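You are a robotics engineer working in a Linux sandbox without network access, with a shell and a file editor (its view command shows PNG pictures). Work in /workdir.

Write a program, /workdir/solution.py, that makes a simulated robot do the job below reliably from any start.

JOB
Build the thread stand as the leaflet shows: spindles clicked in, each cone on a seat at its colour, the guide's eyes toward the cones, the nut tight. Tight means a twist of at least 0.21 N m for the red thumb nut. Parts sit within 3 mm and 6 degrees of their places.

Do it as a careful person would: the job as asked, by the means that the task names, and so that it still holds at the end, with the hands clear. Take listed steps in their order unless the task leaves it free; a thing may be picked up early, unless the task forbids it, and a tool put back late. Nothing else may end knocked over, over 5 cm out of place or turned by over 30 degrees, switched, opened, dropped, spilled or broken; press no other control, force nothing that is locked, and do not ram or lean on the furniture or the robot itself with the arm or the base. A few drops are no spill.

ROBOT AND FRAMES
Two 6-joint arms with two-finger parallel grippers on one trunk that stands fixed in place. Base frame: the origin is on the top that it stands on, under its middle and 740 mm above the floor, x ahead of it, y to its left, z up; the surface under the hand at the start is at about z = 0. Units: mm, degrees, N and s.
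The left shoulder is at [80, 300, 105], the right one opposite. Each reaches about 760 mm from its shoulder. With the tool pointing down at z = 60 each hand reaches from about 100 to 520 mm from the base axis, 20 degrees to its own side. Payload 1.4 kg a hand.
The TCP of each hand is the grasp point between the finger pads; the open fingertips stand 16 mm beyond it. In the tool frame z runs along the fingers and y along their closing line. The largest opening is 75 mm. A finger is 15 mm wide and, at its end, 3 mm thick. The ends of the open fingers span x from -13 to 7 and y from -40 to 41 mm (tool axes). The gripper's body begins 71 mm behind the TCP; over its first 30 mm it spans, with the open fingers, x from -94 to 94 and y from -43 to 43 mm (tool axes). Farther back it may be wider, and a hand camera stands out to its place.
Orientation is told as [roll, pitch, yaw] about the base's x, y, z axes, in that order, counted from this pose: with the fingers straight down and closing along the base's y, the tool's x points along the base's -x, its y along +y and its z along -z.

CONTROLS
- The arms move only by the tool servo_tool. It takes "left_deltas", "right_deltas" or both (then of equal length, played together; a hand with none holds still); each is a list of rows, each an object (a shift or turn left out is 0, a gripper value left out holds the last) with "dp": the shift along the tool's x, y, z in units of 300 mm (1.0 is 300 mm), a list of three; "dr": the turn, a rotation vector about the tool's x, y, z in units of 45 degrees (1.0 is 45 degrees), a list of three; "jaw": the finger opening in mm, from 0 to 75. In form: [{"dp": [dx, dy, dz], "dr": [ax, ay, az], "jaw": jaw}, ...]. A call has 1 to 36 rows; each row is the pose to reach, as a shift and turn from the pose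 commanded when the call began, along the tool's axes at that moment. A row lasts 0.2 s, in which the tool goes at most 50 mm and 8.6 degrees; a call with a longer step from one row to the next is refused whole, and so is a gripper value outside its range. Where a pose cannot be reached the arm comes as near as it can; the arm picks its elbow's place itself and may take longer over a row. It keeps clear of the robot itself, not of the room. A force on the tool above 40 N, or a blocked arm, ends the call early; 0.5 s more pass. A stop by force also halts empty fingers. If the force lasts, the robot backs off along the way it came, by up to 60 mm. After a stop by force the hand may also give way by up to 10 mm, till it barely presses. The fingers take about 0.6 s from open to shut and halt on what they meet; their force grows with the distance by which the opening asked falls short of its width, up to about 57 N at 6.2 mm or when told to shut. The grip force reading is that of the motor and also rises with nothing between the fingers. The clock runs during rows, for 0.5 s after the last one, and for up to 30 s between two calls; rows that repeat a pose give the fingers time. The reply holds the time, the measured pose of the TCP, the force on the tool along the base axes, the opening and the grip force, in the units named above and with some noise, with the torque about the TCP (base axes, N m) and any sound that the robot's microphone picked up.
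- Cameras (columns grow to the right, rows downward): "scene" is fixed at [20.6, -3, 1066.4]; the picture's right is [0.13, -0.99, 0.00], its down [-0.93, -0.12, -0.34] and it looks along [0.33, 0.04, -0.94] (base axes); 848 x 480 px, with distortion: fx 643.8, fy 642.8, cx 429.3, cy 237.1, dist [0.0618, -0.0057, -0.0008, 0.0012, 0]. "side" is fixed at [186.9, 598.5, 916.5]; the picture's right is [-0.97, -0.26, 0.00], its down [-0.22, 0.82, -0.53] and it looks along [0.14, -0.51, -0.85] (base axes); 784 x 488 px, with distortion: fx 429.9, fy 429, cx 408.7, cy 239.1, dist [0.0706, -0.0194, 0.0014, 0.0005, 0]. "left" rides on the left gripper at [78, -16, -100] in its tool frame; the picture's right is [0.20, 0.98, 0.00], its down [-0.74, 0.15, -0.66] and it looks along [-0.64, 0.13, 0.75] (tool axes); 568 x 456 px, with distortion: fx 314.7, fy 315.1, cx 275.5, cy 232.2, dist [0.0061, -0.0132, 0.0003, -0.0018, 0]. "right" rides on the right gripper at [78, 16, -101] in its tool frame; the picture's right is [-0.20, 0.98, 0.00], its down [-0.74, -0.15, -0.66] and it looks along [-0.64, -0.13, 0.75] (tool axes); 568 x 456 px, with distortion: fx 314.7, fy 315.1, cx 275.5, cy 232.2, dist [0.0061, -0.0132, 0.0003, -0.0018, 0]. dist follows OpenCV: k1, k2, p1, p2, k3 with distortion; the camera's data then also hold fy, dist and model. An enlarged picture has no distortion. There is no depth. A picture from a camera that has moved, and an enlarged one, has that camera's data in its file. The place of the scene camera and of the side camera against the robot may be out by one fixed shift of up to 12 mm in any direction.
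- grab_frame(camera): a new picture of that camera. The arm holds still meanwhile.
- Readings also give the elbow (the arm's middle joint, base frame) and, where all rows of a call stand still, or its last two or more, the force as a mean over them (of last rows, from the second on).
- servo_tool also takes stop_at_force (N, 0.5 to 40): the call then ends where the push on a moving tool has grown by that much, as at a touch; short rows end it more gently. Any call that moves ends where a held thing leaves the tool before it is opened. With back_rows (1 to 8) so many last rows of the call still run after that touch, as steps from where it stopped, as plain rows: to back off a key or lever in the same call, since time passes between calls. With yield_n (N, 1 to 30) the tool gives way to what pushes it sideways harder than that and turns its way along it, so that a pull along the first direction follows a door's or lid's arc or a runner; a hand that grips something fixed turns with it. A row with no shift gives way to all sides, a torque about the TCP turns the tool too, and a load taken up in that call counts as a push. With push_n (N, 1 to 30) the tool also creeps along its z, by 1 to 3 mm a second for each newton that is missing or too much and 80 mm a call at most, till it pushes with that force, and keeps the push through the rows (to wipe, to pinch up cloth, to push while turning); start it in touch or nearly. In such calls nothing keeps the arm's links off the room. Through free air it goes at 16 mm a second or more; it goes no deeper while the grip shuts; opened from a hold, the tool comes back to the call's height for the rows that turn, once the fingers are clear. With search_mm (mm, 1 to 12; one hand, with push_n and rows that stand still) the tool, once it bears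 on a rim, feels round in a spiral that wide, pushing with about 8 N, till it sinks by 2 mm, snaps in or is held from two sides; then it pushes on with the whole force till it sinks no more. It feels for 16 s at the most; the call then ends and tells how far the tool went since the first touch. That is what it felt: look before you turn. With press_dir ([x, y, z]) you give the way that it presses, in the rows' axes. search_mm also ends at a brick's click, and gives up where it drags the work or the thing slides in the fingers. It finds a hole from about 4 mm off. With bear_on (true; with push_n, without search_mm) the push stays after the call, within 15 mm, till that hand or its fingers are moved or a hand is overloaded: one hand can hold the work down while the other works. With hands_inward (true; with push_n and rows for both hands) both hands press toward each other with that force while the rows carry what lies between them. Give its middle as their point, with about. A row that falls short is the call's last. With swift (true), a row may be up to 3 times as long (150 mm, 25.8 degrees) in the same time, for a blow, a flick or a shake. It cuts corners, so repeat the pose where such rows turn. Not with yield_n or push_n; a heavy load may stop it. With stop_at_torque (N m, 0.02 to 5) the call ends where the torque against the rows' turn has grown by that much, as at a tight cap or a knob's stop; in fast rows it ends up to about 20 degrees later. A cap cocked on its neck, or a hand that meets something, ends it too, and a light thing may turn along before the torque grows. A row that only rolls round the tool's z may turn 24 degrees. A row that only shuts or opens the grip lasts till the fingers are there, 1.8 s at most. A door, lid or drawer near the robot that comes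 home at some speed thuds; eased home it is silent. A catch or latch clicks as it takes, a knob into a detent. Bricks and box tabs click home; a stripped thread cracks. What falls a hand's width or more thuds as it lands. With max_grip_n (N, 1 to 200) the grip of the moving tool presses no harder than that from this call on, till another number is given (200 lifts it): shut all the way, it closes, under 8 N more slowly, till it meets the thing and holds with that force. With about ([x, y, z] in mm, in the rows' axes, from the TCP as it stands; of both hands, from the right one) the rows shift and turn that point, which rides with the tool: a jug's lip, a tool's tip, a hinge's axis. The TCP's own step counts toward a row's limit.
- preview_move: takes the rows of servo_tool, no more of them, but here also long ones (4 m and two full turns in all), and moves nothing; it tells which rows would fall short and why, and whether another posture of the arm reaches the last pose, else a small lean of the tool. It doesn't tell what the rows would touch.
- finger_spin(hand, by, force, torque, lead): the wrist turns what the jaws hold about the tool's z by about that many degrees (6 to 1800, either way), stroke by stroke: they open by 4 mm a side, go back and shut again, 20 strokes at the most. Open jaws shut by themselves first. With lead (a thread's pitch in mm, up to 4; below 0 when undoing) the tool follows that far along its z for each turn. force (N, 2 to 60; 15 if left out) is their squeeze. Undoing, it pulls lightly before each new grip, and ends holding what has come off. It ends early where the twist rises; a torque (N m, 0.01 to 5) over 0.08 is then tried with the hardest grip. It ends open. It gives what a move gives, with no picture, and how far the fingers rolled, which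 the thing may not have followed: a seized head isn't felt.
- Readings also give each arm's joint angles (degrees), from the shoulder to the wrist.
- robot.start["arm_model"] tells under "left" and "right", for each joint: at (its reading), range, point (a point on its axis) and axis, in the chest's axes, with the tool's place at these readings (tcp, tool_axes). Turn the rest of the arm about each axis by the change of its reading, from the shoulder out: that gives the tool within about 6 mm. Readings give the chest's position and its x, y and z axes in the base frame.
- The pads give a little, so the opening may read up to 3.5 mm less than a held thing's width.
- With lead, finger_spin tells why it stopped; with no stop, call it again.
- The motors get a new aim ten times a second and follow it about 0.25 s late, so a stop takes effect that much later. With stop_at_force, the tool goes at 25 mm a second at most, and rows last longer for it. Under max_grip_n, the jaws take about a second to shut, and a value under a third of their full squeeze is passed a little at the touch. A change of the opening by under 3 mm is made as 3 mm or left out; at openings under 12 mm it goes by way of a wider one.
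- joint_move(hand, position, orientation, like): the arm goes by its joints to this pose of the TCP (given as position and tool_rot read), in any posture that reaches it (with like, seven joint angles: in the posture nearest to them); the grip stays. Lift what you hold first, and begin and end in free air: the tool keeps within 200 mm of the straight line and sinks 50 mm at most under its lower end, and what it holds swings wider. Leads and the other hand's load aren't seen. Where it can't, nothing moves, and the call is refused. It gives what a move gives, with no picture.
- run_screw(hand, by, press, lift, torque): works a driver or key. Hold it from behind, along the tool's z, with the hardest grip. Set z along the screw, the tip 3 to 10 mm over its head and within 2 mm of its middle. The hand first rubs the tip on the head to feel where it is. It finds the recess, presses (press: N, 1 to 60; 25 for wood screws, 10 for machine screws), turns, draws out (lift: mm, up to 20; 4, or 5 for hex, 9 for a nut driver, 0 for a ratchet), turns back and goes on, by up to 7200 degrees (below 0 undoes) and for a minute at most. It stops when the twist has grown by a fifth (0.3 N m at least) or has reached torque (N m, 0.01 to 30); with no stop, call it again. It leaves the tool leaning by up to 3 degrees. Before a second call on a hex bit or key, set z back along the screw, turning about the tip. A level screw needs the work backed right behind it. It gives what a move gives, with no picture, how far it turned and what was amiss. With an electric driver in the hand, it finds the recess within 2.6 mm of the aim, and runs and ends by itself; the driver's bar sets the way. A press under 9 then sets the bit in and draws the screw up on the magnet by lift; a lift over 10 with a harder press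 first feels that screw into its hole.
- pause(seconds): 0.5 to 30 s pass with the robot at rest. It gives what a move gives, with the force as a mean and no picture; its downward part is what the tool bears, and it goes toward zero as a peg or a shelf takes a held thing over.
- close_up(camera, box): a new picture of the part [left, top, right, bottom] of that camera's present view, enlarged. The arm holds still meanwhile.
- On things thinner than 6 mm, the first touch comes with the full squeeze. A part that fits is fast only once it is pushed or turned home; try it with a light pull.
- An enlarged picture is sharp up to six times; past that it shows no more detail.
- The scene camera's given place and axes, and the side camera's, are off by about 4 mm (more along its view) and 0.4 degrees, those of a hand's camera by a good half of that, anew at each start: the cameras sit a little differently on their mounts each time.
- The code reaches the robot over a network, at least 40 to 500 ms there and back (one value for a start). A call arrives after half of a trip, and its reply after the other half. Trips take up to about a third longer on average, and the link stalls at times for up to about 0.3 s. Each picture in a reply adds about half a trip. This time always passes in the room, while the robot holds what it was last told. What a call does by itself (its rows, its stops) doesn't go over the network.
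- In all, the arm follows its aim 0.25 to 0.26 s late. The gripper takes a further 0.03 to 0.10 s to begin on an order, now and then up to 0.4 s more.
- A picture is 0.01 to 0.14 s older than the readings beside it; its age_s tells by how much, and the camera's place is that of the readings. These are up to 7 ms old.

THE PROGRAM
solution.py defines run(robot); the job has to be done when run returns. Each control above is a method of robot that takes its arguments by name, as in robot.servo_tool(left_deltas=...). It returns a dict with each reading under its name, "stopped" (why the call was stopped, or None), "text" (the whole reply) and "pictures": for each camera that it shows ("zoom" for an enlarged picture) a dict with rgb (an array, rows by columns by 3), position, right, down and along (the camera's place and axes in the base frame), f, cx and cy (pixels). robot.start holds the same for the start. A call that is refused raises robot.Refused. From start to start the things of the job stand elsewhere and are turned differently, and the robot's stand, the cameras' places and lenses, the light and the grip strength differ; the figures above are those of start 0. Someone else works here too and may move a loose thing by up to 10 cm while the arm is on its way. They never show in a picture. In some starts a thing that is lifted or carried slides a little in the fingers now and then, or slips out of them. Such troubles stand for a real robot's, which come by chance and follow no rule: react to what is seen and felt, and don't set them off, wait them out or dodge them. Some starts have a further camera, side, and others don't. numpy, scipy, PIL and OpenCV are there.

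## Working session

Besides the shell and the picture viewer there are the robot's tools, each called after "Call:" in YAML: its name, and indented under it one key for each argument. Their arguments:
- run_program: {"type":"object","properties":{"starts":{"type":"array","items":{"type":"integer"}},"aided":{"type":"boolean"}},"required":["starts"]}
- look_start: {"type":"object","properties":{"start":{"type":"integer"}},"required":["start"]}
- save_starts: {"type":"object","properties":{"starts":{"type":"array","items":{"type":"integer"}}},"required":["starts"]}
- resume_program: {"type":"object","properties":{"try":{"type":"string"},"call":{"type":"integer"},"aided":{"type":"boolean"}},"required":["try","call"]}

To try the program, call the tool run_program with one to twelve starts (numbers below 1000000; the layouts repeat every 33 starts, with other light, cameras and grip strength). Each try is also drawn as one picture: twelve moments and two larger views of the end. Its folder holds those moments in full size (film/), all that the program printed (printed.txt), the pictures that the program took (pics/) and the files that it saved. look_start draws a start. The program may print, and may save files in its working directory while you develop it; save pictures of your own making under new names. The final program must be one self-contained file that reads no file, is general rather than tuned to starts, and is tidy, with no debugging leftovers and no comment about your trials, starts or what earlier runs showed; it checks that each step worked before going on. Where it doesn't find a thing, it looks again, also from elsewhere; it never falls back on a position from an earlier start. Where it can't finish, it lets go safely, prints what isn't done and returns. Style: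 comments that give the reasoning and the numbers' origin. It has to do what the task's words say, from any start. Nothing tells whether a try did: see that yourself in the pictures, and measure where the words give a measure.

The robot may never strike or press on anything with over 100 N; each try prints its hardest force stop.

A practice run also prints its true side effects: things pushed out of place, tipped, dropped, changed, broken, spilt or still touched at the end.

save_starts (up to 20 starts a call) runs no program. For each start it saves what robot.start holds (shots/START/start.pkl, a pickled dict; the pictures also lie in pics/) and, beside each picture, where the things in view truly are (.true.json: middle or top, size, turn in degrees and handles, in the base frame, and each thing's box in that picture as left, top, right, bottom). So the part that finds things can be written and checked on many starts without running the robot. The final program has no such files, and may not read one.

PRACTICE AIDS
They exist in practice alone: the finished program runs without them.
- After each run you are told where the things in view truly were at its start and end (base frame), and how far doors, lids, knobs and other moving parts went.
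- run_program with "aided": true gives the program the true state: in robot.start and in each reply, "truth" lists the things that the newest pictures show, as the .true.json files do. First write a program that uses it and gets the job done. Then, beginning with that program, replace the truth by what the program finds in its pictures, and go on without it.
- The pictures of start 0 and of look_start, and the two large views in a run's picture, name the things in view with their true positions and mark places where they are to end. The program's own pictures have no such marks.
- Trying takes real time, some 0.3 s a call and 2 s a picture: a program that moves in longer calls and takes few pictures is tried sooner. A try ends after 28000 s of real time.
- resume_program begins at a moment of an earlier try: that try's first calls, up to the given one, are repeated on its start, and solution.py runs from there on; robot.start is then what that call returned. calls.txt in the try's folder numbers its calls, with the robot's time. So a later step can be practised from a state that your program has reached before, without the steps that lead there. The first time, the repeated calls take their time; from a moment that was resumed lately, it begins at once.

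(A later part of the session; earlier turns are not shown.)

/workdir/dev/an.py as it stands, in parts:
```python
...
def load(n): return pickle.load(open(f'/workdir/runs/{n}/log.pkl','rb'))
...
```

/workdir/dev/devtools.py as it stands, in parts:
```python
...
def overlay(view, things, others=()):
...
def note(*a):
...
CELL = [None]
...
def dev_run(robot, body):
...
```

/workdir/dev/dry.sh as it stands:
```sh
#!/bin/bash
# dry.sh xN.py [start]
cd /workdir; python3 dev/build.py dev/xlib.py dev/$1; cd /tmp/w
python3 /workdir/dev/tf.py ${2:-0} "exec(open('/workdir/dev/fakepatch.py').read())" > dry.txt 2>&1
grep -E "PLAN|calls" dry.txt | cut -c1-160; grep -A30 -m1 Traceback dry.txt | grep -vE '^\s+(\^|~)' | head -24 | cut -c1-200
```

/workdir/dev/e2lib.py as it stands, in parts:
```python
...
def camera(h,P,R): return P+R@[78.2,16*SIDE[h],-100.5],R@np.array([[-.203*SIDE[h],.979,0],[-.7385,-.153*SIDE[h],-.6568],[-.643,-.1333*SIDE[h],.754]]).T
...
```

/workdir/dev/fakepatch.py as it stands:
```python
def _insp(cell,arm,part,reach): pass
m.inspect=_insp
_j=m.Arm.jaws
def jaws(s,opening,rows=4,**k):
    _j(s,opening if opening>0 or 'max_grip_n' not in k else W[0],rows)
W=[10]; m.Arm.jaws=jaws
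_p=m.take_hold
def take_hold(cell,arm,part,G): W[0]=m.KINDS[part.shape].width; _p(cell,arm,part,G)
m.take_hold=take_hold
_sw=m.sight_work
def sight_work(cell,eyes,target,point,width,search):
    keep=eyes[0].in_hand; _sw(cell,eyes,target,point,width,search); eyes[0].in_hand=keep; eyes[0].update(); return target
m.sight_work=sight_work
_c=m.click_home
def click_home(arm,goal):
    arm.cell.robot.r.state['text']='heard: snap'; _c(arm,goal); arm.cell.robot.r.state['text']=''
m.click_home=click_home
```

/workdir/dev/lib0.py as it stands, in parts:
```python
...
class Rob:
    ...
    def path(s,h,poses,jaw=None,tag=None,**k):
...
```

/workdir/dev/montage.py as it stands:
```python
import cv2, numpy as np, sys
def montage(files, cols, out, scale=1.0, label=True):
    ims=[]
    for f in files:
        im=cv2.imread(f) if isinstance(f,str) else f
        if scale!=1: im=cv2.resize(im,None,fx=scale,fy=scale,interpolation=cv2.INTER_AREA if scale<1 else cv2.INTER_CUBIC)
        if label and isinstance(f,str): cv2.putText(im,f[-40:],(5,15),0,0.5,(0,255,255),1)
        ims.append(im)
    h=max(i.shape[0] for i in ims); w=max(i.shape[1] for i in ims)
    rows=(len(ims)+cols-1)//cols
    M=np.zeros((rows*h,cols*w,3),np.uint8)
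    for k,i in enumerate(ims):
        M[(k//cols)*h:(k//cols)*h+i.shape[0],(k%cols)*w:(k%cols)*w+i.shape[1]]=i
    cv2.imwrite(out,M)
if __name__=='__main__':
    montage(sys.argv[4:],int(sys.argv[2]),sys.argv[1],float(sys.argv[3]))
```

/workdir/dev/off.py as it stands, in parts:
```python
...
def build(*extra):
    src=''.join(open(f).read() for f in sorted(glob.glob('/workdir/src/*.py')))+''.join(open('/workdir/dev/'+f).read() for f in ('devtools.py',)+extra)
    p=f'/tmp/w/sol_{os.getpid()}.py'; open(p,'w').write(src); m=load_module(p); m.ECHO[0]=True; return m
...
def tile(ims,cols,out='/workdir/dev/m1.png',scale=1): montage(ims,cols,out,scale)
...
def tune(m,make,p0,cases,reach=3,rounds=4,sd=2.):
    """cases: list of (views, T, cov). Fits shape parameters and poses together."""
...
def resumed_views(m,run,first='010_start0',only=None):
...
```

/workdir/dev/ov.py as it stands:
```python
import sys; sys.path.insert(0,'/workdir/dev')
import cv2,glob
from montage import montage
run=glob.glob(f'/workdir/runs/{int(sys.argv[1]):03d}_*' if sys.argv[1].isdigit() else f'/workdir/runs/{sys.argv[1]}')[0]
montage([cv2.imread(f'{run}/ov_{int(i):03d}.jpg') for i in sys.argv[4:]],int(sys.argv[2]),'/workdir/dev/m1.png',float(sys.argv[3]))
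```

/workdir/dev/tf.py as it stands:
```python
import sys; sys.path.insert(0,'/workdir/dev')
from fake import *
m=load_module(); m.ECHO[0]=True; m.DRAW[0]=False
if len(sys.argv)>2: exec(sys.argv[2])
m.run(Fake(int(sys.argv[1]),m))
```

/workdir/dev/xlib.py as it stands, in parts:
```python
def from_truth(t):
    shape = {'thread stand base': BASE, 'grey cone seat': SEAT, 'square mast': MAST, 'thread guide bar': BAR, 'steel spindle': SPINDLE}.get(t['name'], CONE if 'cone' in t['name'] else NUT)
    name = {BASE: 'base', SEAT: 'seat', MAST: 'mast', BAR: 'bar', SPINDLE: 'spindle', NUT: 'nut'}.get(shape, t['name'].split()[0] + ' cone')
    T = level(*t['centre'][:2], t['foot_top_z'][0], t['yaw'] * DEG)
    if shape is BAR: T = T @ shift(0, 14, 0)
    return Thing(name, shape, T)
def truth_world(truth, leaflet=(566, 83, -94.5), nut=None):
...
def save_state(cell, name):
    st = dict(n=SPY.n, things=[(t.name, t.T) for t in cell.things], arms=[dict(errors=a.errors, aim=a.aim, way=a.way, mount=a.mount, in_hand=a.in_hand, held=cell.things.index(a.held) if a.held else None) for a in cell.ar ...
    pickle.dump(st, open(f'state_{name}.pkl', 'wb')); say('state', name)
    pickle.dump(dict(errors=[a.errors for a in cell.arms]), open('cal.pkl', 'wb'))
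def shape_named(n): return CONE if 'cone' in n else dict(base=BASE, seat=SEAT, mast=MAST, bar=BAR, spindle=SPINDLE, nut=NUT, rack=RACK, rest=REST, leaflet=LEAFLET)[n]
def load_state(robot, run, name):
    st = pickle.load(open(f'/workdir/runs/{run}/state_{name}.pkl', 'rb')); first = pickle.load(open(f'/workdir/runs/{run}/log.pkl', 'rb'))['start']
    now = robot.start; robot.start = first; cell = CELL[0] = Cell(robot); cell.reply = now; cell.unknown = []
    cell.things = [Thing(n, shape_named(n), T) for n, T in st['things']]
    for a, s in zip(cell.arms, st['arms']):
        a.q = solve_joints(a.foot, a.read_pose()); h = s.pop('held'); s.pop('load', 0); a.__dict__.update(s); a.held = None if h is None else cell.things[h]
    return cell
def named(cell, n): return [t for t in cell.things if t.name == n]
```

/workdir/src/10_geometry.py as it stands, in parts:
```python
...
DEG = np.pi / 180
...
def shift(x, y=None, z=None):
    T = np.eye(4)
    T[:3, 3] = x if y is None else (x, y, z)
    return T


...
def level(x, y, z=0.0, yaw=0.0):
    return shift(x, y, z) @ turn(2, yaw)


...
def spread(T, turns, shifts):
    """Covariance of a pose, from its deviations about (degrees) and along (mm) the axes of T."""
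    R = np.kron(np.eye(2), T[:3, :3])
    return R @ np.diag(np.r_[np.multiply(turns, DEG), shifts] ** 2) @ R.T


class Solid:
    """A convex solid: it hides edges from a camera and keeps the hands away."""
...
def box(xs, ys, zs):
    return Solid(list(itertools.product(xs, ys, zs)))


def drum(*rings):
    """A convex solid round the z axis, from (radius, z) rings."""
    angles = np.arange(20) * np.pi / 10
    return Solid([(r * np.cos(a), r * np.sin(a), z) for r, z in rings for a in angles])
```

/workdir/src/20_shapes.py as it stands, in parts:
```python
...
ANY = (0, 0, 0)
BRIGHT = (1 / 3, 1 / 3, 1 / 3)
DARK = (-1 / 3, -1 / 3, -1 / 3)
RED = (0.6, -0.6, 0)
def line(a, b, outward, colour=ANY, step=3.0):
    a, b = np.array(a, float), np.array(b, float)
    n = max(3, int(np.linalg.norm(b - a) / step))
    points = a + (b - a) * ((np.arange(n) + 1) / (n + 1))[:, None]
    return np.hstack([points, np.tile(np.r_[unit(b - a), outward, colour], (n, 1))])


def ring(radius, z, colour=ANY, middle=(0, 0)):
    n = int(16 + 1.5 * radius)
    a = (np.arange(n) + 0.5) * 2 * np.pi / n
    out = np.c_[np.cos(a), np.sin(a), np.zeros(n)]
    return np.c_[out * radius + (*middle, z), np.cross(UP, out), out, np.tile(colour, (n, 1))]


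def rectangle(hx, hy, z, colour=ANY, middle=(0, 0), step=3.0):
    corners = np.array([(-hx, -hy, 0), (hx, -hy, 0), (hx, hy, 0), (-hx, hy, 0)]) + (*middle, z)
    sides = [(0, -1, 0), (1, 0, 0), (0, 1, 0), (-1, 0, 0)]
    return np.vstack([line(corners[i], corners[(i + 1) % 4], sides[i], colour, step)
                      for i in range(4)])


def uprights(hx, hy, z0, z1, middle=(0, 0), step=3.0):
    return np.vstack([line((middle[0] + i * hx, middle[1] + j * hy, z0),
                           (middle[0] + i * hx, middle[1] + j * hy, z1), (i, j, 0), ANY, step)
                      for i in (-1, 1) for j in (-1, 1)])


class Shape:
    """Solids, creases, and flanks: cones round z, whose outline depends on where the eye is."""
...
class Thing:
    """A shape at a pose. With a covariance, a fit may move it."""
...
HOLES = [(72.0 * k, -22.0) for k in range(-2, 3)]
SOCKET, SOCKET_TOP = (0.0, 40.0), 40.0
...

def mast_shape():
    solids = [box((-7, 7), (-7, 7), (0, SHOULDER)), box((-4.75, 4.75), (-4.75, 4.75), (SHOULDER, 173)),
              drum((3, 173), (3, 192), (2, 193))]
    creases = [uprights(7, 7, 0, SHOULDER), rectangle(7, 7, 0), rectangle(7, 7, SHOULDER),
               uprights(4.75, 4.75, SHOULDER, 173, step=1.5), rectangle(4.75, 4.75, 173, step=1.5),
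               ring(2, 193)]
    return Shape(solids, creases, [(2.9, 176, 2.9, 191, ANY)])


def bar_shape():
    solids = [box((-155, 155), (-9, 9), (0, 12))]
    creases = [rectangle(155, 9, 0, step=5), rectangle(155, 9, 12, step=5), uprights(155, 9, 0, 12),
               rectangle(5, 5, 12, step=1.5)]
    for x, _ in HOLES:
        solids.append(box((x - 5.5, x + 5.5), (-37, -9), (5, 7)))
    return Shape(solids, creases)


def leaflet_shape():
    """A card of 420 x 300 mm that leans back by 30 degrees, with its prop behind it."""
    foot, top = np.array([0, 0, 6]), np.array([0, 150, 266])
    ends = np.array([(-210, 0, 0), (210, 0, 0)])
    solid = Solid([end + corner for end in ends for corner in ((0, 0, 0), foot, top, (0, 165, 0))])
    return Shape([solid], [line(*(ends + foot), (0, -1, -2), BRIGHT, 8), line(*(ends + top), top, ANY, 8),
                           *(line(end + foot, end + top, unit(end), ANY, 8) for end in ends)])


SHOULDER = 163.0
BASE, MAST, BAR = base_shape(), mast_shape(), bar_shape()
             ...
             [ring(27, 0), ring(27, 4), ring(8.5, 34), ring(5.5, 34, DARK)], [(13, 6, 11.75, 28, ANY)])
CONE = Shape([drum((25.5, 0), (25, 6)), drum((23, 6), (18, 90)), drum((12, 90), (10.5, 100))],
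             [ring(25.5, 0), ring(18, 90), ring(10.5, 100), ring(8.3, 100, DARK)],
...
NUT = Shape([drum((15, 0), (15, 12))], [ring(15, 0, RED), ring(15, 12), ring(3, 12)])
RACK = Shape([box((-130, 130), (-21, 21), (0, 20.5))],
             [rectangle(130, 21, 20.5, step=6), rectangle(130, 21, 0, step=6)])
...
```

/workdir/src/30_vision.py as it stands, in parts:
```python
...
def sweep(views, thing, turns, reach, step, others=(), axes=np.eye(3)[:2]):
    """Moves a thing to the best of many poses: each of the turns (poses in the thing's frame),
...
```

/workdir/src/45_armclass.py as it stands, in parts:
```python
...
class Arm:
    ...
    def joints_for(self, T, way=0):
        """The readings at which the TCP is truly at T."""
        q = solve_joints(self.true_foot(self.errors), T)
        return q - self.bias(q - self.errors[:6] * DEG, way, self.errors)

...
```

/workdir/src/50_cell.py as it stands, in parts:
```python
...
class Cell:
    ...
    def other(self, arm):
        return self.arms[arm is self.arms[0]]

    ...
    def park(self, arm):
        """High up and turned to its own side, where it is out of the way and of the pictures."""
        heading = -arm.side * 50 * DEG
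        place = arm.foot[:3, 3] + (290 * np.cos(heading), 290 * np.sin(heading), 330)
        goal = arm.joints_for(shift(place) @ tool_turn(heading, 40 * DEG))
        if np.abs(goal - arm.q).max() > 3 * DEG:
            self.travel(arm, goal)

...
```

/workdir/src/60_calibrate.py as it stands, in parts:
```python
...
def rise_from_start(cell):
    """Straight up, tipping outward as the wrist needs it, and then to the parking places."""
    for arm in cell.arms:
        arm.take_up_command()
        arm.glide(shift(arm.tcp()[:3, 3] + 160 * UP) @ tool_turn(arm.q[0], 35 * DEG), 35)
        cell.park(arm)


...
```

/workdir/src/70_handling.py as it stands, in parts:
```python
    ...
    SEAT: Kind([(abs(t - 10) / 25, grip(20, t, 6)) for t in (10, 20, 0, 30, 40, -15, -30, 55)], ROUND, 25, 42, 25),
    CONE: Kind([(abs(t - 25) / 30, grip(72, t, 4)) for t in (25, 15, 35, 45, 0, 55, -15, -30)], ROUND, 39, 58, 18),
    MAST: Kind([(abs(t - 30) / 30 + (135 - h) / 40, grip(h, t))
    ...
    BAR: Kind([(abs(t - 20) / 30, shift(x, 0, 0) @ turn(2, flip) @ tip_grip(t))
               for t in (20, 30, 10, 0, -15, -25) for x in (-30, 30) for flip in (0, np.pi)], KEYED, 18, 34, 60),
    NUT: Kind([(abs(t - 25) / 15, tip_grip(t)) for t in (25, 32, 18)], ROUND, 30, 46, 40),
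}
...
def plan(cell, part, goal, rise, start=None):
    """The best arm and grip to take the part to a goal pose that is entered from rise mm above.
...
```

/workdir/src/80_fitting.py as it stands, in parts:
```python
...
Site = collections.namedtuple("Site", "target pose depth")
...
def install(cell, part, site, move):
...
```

View /workdir/dev/m1.png

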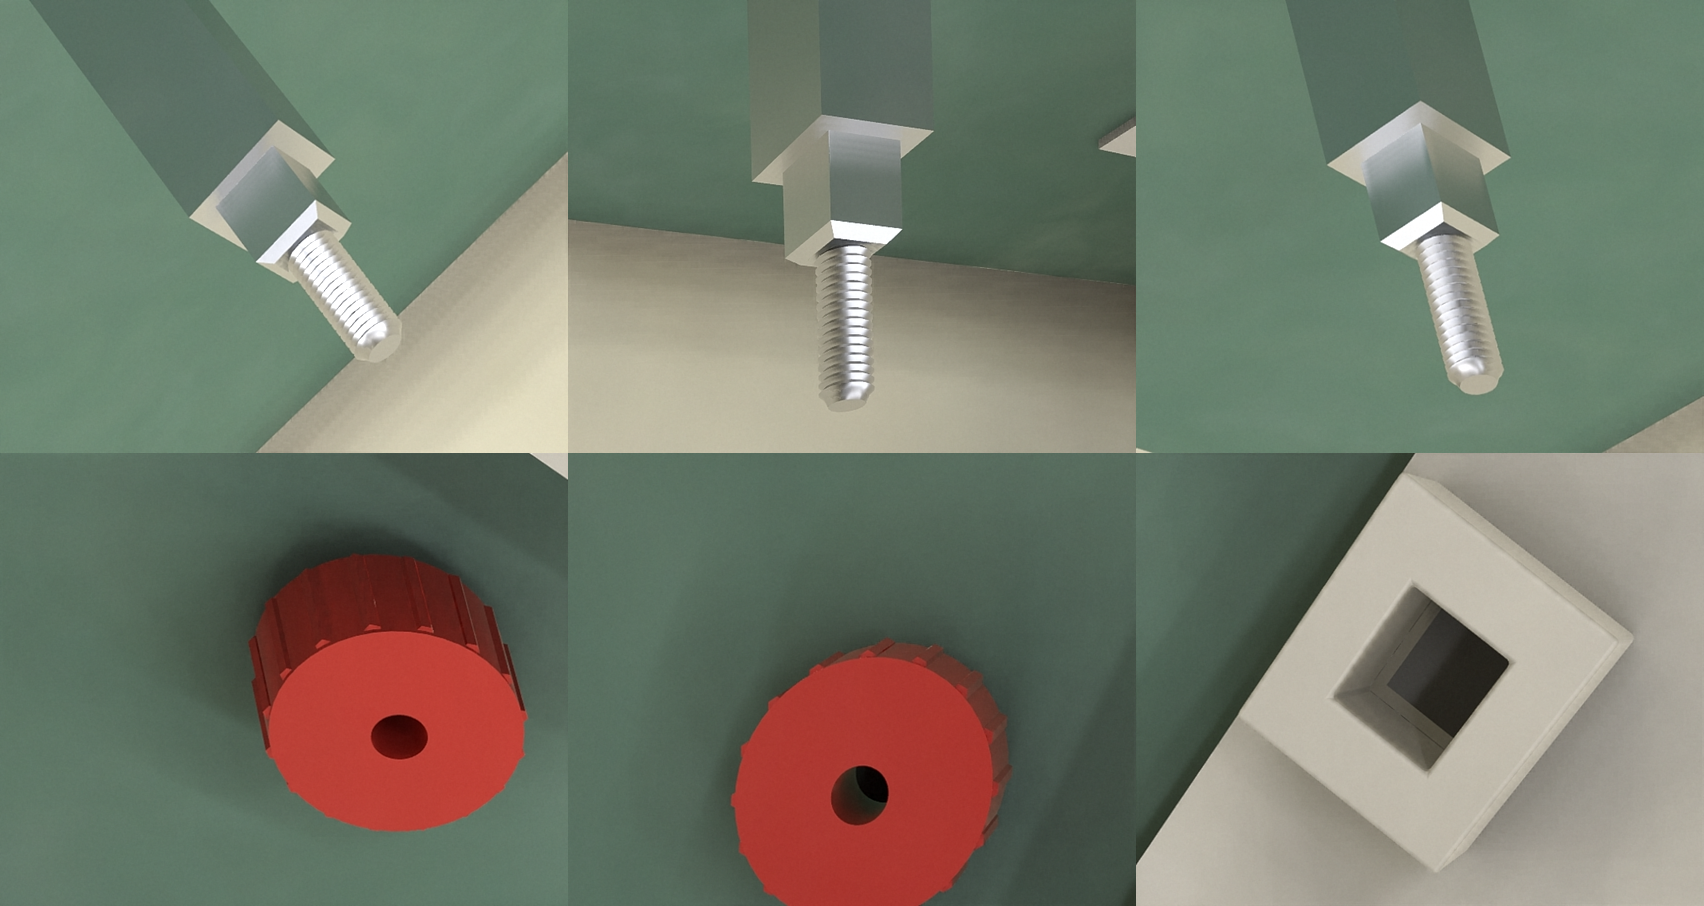

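```bash
cd /tmp/w; cat > t.py <<'EOF'
import sys; sys.path.insert(0,'/workdir/dev')
from off import *
m=build('xlib.py'); c,V=resumed_views(m,'015_start0'); A,D,B=m.ANY,m.DARK,m.BRIGHT
def mast(h,zs,t,zt,t2,zt2,r,zr,r2):
    return m.Shape([m.box((-h,h),(-h,h),(0,zs)),m.Solid([(i*a,j*a,z) for i in(-1,1) for j in(-1,1) for a,z in((t,zs),(t,zt),(t2,zt2))]),m.drum((r,zt2),(r,zr),(r2,193))],
      [m.uprights(h,h,120,zs,step=2),m.rectangle(h,h,zs,step=1),m.uprights(t,t,zs,zt,step=1),m.rectangle(t,t,zt,step=1),m.rectangle(t2,t2,zt2,step=1),m.ring(r2,193)],[(r,zt2+1,r,zr,A)])
p0=(7,163,4.75,173,3.5,174.5,2.9,191,1.8); S=mast(*p0); cases=[]
for n in (22,25,28):
    t=m.Thing('m',S,m.level(487,-415,7,-np.pi/2)); m.sweep([V[n]],t,[np.eye(4)],4,.3,(),V[n].camera.T[:3,:2].T); cases.append(([V[n]],t.T,m.spread(t.T,(.3,.3,1),(1,1,1))))
p,Ts=tune(m,mast,p0,cases,1,5); S=mast(*p); print([T[:3,3] for T in Ts])
ims=[m.overlay(v,[m.Thing('c',S,T)]) for (vs,_,_),T in zip(cases,Ts) for v in vs]
def nut(r,h,rb,r0): return m.Shape([m.drum((r,0),(r,h))],[m.ring(r0,0,m.RED),m.ring(r,h),m.ring(rb,h)])
cases=[]
for n in (30,32):
    t=m.Thing('m',nut(15,12,3,15),m.level(470,-50,0)); m.sweep([V[n]],t,[np.eye(4)],10,.5); cases.append(([V[n]],t.T,m.spread(t.T,(.2,.2,.01),(3,3,.5))))
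p,Ts=tune(m,nut,(15,12,3,15),cases,1.5,5); S=nut(*p); print([T[:3,3] for T in Ts])
ims+=[m.overlay(v,[m.Thing('c',S,T)]) for (vs,_,_),T in zip(cases,Ts) for v in vs]
def bar(L,w,h,q,s0,ey,er,ez):
    return m.Shape([m.box((-L,L),(-w,w),(0,h))],[m.rectangle(L,w,0,step=5),m.rectangle(L,w,h,step=5),m.uprights(L,w,0,h),m.rectangle(q,q,h,step=1)]+[m.ring(er,ez,B,(x,ey)) for x,_ in m.HOLES]+[m.line((x+s*s0,-11,ez),(x+s*s0,-24,ez),(s,0,0),B,2) for x,_ in m.HOLES for s in(-1,1)])
p0=(155,9,12,5,.7,-31,6,6); cases=[]
for ns in ((10,11),(13,14),(16,17)):
    vs=[V[n] for n in ns]; t=m.Thing('m',bar(*p0),m.level(503,250,14,-np.pi/2)); m.sweep(vs,t,[np.eye(4)],4,.4); cases.append((vs,t.T,m.spread(t.T,(.3,.3,.5),(2,2,.7))))
p,Ts=tune(m,bar,p0,cases,1.5,5); S=bar(*p); print([T[:3,3] for T in Ts])
ims+=[m.overlay(vs[1],[m.Thing('c',S,T)]) for (vs,_,_),T in zip(cases,Ts)]+[m.overlay(V[13],[m.Thing('c',S,Ts[1])])]
tile(ims,3,scale=.85)
EOF
python3 t.py
```

```text
params [  7.05 163.94   4.55 173.76   3.33 175.02   2.99 190.99   0.05] +- [0.03 0.1  0.02 0.07 0.02 0.07 0.02 2.   0.03]
[array([ 487.58, -415.27,    9.48]), array([ 489.13, -414.7 ,    8.29]), array([ 487.07, -414.21,    9.12])]
params [15.35 12.35  3.41 15.36] +- [0.04 0.08 0.02 0.05]
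[array([462.55, -38.86,   0.69]), array([460.9 , -40.11,  -0.37])]
params [154.91   9.91  11.32   5.08   0.53 -29.99   5.41   8.29] +- [0.14 0.02 0.04 0.01 0.02 0.05 0.01 0.1 ]
[array([502.67, 251.18,  14.82]), array([502.37, 251.48,  14.97]), array([502.45, 250.45,  14.98])]
```

View /workdir/dev/m1.png

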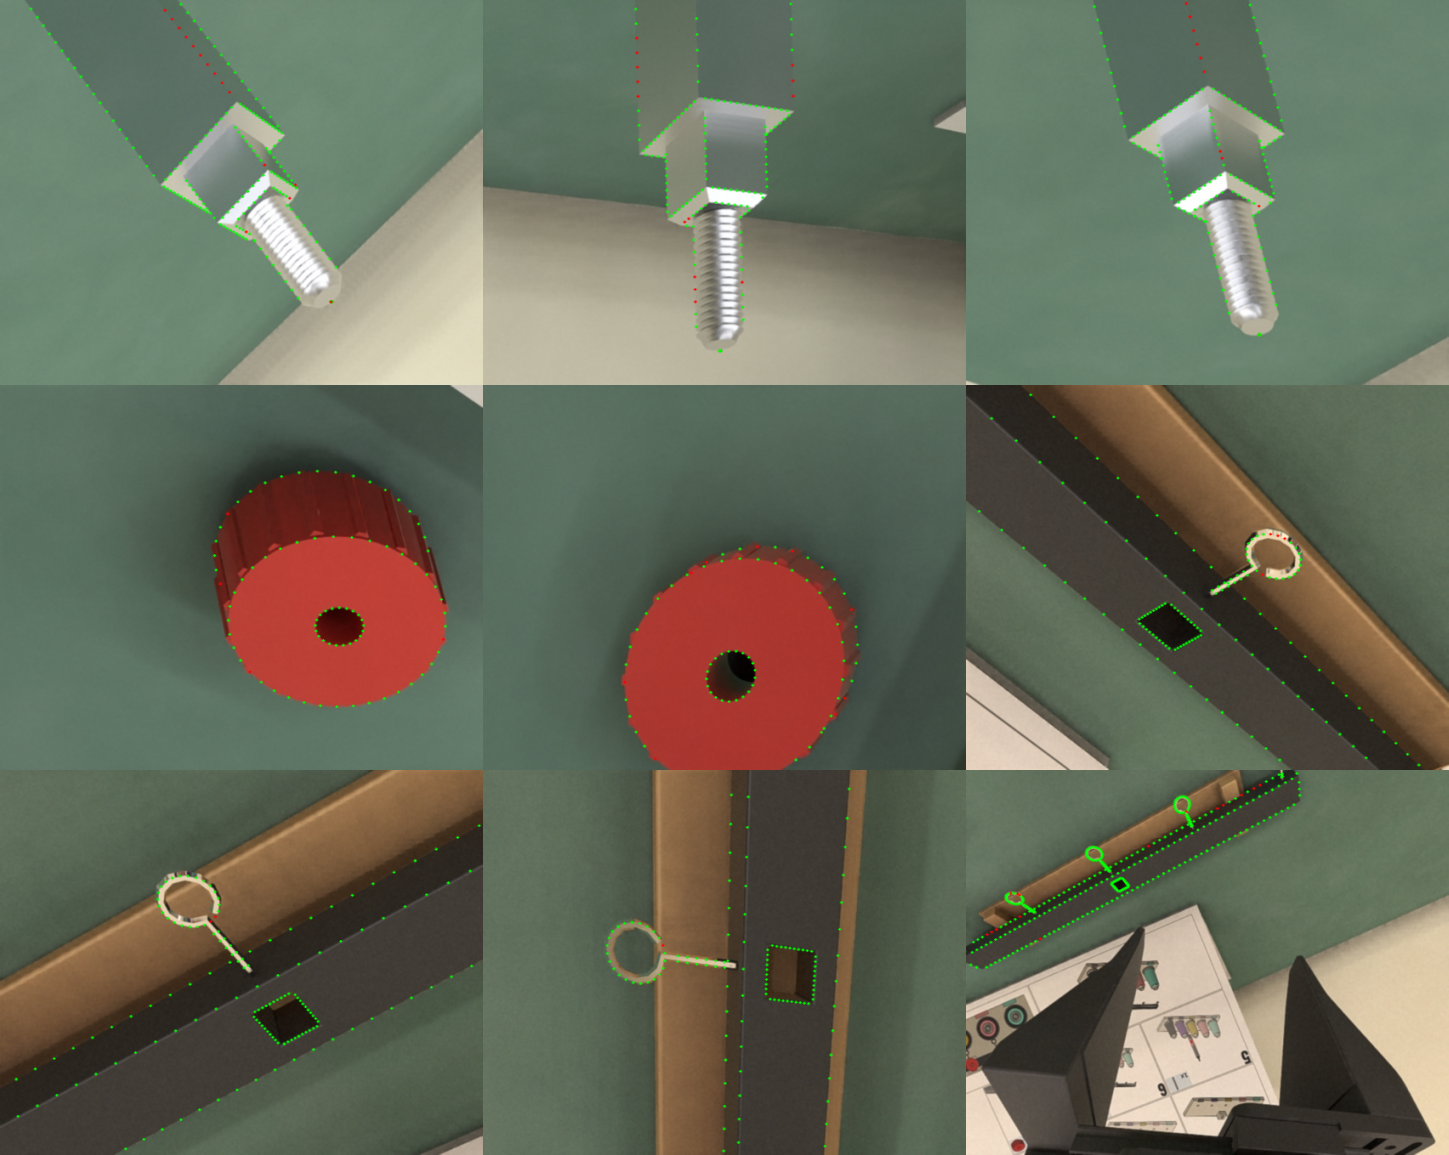

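```bash
cd /workdir; python3 - <<'EOF'
p='/workdir/src/20_shapes.py'; s=open(p).read()
a=s.index('def mast_shape'); b=s.index('def leaflet_shape')
s=s[:a]+'''def mast_shape():
    tenon = [(4.6, SHOULDER), (4.6, 174.8), (3.35, 176)]
    solids = [box((-7, 7), (-7, 7), (0, SHOULDER)),
              Solid([(i * half, j * half, z) for half, z in tenon for i in (-1, 1) for j in (-1, 1)]),
              drum((3, 176), (3, 191.5), (1.9, MAST_TOP))]
    creases = [uprights(7, 7, 0, SHOULDER, step=5), rectangle(7, 7, 0, step=1.5),
               rectangle(7, 7, SHOULDER, step=1.5), uprights(4.6, 4.6, SHOULDER, 174.8, step=2),
               *(rectangle(half, half, z, step=2) for half, z in tenon[1:]), ring(1.9, MAST_TOP)]
    return Shape(solids, creases, [(3, 177, 3, 191, ANY)])


def bar_shape():
    solids = [box((-155, 155), (-10, 10), (0, 11.6))]
    creases = [rectangle(155, 9.9, 0.2, step=5), rectangle(155, 9.9, 11.6, step=5),
               uprights(155, 9.9, 0, 12), rectangle(5.05, 5.05, 11.6, step=1.5)]
    for x, _ in HOLES:
        solids.append(box((x - 5, x + 5), (-35, -25), (7, 8)))
        creases += [ring(5.4, 8.5, BRIGHT, (x, -30)),
                    *(line((x + 0.55 * side, -11, 8.5), (x + 0.55 * side, -24, 8.5), (side, 0, 0), BRIGHT)
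                      for side in (-1, 1))]
    return Shape(solids, creases)


'''+s[b:]
s=s.replace("SHOULDER = 163.0","SHOULDER, MAST_TOP = 165.0, 193.0")
a=s.index('CONE = Shape'); b=s.index('RACK = Shape')
s=s[:a]+'''CONE = Shape([drum((25.4, 0), (25, 6)), drum((24.4, 6), (19, 88)), drum((12.5, 88), (11.5, 100))],
             [ring(25.4, 0), ring(24.4, 6), ring(19, 88), ring(12.5, 88), ring(11.5, 100), ring(8.9, 100, DARK)],
             [(24.3, 8, 19.15, 86, ANY), (12.4, 89, 11.6, 99, ANY)])
NUT = Shape([drum((15.3, 0), (15.3, 12.2))], [ring(15.3, 0, RED), ring(15.3, 12.2), ring(3.4, 12.2)],
            [(15.5, 1, 15.5, 11, RED)])
'''+s[b:]
open(p,'w').write(s)
p='/workdir/src/70_handling.py'; s=open(p).read()
s=s.replace("ROUND, 39, 58, 18)","ROUND, 40, 58, 18)").replace("KEYED, 18, 34, 60)","KEYED, 20, 36, 60)").replace("ROUND, 30, 46, 40)","ROUND, 31, 46, 40)")
open(p,'w').write(s)
p='/workdir/dev/xlib.py'; s=open(p).read()
s=s.replace("shift(0, 14, 0)","shift(0, 12.7, 0)")
s=s.replace("def load_state(robot, run, name):","def load_state(robot, run, name, first='010_start0'):").replace("first = pickle.load(open(f'/workdir/runs/{run}/log.pkl'","first = pickle.load(open(f'/workdir/runs/{first}/log.pkl'")
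open(p,'w').write(s)
EOF
cat > dev/x6.py <<'EOF'
def body(robot):
    if type(robot.r).__name__ == "Fake": cell = CELL[0] = Cell(robot); cell.things = truth_world(robot.start['truth'], nut=(468, -50, 0)); rise_from_start(cell); cell.unknown = []
    else: cell = load_state(robot, '014_start0', 'seats')
    base = cell.things[0]
    for t in named(cell, 'seat')[:2]: t.T = shift(0, 0, 3) @ t.T
    def do(part, site):
        move = plan(cell, part, site.target.T @ site.pose, site.depth + 20); note('PLAN', part.name, move.cost, move.arm.name, move.arm.joints_for(part.T @ move.grip) / DEG)
        cell.park(cell.other(move.arm)); install(cell, part, site, move)
    for c, h in zip(('teal', 'pink'), HOLES): do(named(cell, c + ' cone')[0], Site(base, shift(*h, 25), 77.5))
    save_state(cell, 'cones')
    do(named(cell, 'mast')[0], Site(base, shift(*SOCKET, 6), 34))
    save_state(cell, 'mast')
def run(robot): dev_run(robot, body)
EOF
dev/dry.sh x6.py; sed -n '218,222p' runs/014_start0/calls.txt | cut -c1-120; head -3 runs/014_start0/calls.txt | cut -c1-200; tail -1 runs/014_start0/calls.txt | cut -c1-100
```

```text
[6] PLAN teal cone 0.00 left [ 32.    -2.06 117.74  38.2   -1.69  -3.62]
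[29] PLAN pink cone 0.10 left [  0.63  -7.03 122.34  38.75   3.22   6.92]
[53] PLAN mast 0.49 right [-16.84  19.34  78.65  51.66  -8.34 -14.69]
calls 95 clock 143 real 5 cpu 5
218 445.6 s servo_tool
219 447.8 s servo_tool
220 448.1 s close_up
221 452.3 s servo_tool
222 455.1 s servo_tool
1 0.9 s joint_move
2 4.1 s servo_tool
3 7.3 s servo_tool
224 458.0 s close_up
```

Call:
resume_program:
  try: "014_start0"
  call: 220

```text
start 0: the program ran to its end; ended at 612 s after 86 calls; force stops 0; side effects: none; picture: runs/016_start0/film.png
truly, at the start (base frame, mm): thread stand base middle [357.0, 2.0, 20.0], turned -89.0 degrees; grey cone seat middle [178.0, -227.0, 17.0], turned 94.0 degrees; teal thread cone middle [331.0, 472.0, 50.0], turned -114.0 degrees; grey cone seat middle [260.0, -235.0, 17.0], turned -137.0 degrees; pink thread cone middle [358.0, 299.0, 50.0], turned -67.0 degrees; grey cone seat middle [232.0, -405.0, 17.0], turned 169.0 degrees; yellow thread cone middle [191.0, 31.0, 50.0], turned 11.0 degrees; grey cone seat middle [435.0, -250.0, 17.0], turned 90.0 degrees; purple thread cone middle [332.0, 385.0, 50.0], turned 79.0 degrees; grey cone seat middle [328.0, -360.0, 17.0], turned 111.0 degrees; black thread cone middle [240.0, 336.0, 50.0], turned -149.0 degrees; square mast middle [485.0, -415.0, 104.0], turned -90.0 degrees; thread guide bar middle [487.0, 250.0, 20.0], turned -90.0 degrees; steel spindle middle [485.0, -205.0, 57.0], turned 90.0 degrees; steel spindle middle [485.0, -247.0, 57.0], turned 90.0 degrees; steel spindle middle [485.0, -289.0, 57.0], turned 90.0 degrees
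truly, at the end (base frame, mm): thread stand base middle [357.0, 2.0, 20.0], turned -89.0 degrees; grey cone seat middle [331.0, 146.0, 38.0], turned 137.0 degrees; teal thread cone middle [330.0, 146.0, 75.0], turned -179.0 degrees; grey cone seat middle [333.0, 73.0, 38.0], turned -74.0 degrees; pink thread cone middle [332.0, 73.0, 75.0], turned -133.0 degrees; grey cone seat middle [232.0, -405.0, 17.0], turned 169.0 degrees; yellow thread cone middle [191.0, 31.0, 50.0], turned 11.0 degrees; grey cone seat middle [435.0, -250.0, 17.0], turned 90.0 degrees; purple thread cone middle [332.0, 385.0, 50.0], turned 79.0 degrees; grey cone seat middle [328.0, -360.0, 17.0], turned 111.0 degrees; black thread cone middle [240.0, 336.0, 50.0], turned -149.0 degrees; square mast middle [397.0, 2.0, 103.0], turned -89.0 degrees; thread guide bar middle [487.0, 250.0, 20.0], turned -90.0 degrees; steel spindle middle [332.0, 145.0, 55.0], turned 151.0 degrees; steel spindle middle [333.0, 73.0, 55.0], turned 151.0 degrees; steel spindle middle [335.0, 1.0, 55.0], turned 121.0 degrees
calls 86 clock 612 real 153 cpu 7
```

```bash
cd /workdir/runs/016_start0; grep -v "^  " notes.txt | cut -c1-250 | grep -v lower; python3 /workdir/dev/ov.py 16 3 0.8 3 4 9 10 11 12 13
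```

```text
[0] PLAN teal cone 0.00 left [ 32.09  -1.83 118.6   38.68  -1.43  -3.06]
[4] inspect <teal cone [333.3 472.5   1.2] lean 0.3 yaw -114.0 sup 1.00/238> rot[ 0.3  -0.06 -0.  ] mm[2.33 0.49 1.15] ov_001.jpg
[6] inspect <teal cone [333.4 472.7   1.3] lean 0.4 yaw -114.0 sup 0.96/227> rot[ 0.05 -0.08 -0.  ] mm[0.08 0.18 0.13] ov_002.jpg
[7] at grip rot[-0.19  0.15  0.29] mm[ 0.81 -0.27  0.53]
[8] shut 39.9 16.2 rot[-0.06  0.08 -0.17] mm[ 0.83 -0.31 -1.99]
[9] lifted 39.9 [ 0.4 -0.1 -3.3]
[12] work <teal cone [333.7 147.  120.1] lean 0.6 yaw -178.6 sup 0.89/200> <base [359.8   2.    0.8] lean 0.1 yaw -88.7 sup 1.00/179> rot[0.06 0.11 0.01] mm[ 0.26  0.14 -0.01] rot[-0.06 -0.05 -0.04] mm[ 0.06 -0.05  0.77] ov_003.jpg
[16] lined up rot[-0.04 -0.04 -0.06] mm[ 0.36 -0.48 -0.69]
[17] enter [  1.23  -0.89 -10.07] [ 2.8 -1.6  2.1]
[22] down rot[ 0.22  0.48 -0.01] mm[-1.89  1.09 -0.44] [-0.5 -0.3  4.6]
[26] after <teal cone [334.4 145.5  25. ] lean 0.0 yaw -178.7 sup 0.89/200> ov_004.jpg
[26] PLAN pink cone 0.10 left [ -1.12  -6.83 123.13  39.37  -3.46  -7.87]
[28] inspect <pink cone [360.9 300.2   0.8] lean 0.3 yaw -67.0 sup 0.97/232> rot[ 0.23 -0.15  0.  ] mm[2.85 1.21 0.78] ov_005.jpg
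[30] inspect <pink cone [360.8 299.6   0.6] lean 0.2 yaw -67.0 sup 0.97/230> rot[-0.1  -0.02 -0.  ] mm[-0.07 -0.56 -0.13] ov_006.jpg
[31] at grip rot[0.27 0.07 0.14] mm[-0.26  0.27 -0.14]
[32] shut 39.2 15.7 rot[ 0.01  0.37 -0.06] mm[-0.42  0.03 -1.62]
[33] lifted 39.2 [-0.4 -0.2 -2.5]
[36] work <pink cone [336.   74.8 119. ] lean 0.7 yaw -133.7 sup 0.92/204> <base [359.8   1.3   0.6] lean 0.1 yaw -88.8 sup 1.00/137> rot[ 0.13 -0.01 -0.02] mm[ 0.25  0.06 -0.17] rot[-0.14  0.02 -0.09] mm[ 0.04 -0.66  0.57] ov_007.jpg
[38] lined up rot[ 0.05 -0.01  0.16] mm[-0.23  0.76 -0.28]
[39] enter [ -0.2    0.27 -10.2 ] [ 2.7 -1.7  1.5]
[44] down rot[0.09 0.31 0.  ] mm[-1.51  0.55 -0.26] [ 1.5 -0.7  5. ]
[48] after <pink cone [336.1  73.5  25. ] lean 0.0 yaw -133.7 sup 0.92/204> ov_008.jpg
[48] state cones
[48] PLAN mast 0.83 right [-16.6   21.52  77.44  54.24  -8.47 -15.35]
[52] inspect <mast [ 486.9 -415.4    8. ] lean 0.1 yaw -90.0 sup 0.81/139> rot[-0.14  0.03  0.01] mm[ 1.89 -0.35  1.03] ov_009.jpg
[54] inspect <mast [ 486.8 -415.     8. ] lean 0.1 yaw -89.9 sup 0.86/153> rot[ 0.05 -0.    0.1 ] mm[-0.1   0.33 -0.07] ov_010.jpg
[55] at grip rot[-0.28  0.12  0.09] mm[ 0.04 -0.09  1.47]
[56] shut 13.3 57.2 rot[-0.25  0.08  0.1 ] mm[0.15 0.07 0.9 ]
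[57] lifted 13.3 [-6.3  2.7 -5.3]
[63] work <mast [396.3   1.4  58.9] lean 0.6 yaw -88.4 sup 0.92/155> <base [359.8   2.    0. ] lean 0.2 yaw -88.7 sup 0.99/91> rot[-0.04 -0.28  0.  ] mm[ 0.6  -0.01  1.47] rot[-0.03 -0.15  0.  ] mm[ 0.   -0.03  0.  ] ov_011.jpg
[69] lined up rot[-0.03  0.31  0.12] mm[-0.22  0.9  -1.85]
[71] work <mast [399.3   3.7  42.9] lean 0.3 yaw -88.5 sup 0.94/118> <base [359.9   1.5   0.2] lean 0.1 yaw -88.6 sup 1.00/44> rot[-0.05  0.09  0.02] mm[-0.26 -0.11  0.65] rot[ 0.01 -0.11  0.04] mm[ 0.18 -0.46  0.24] ov_012.jpg
[76] lined up rot[-0.44  0.34  0.03] mm[-0.75 -0.77 -1.43]
[77] enter [ -0.93  -0.73 -10.9 ] [5.1 4.4 1.7]
[79] down rot[-0.2   0.26  0.07] mm[-1.04 -0.73  0.92] [-2.3 -1.8  3. ]
[83] after <mast [399.7   2.9   6. ] lean 0.0 yaw -88.7 sup 0.94/118> ov_013.jpg
[84] after <mast [399.7   2.9   6. ] lean 0.0 yaw -88.7 sup 0.94/118> ov_014.jpg
[86] state mast
```

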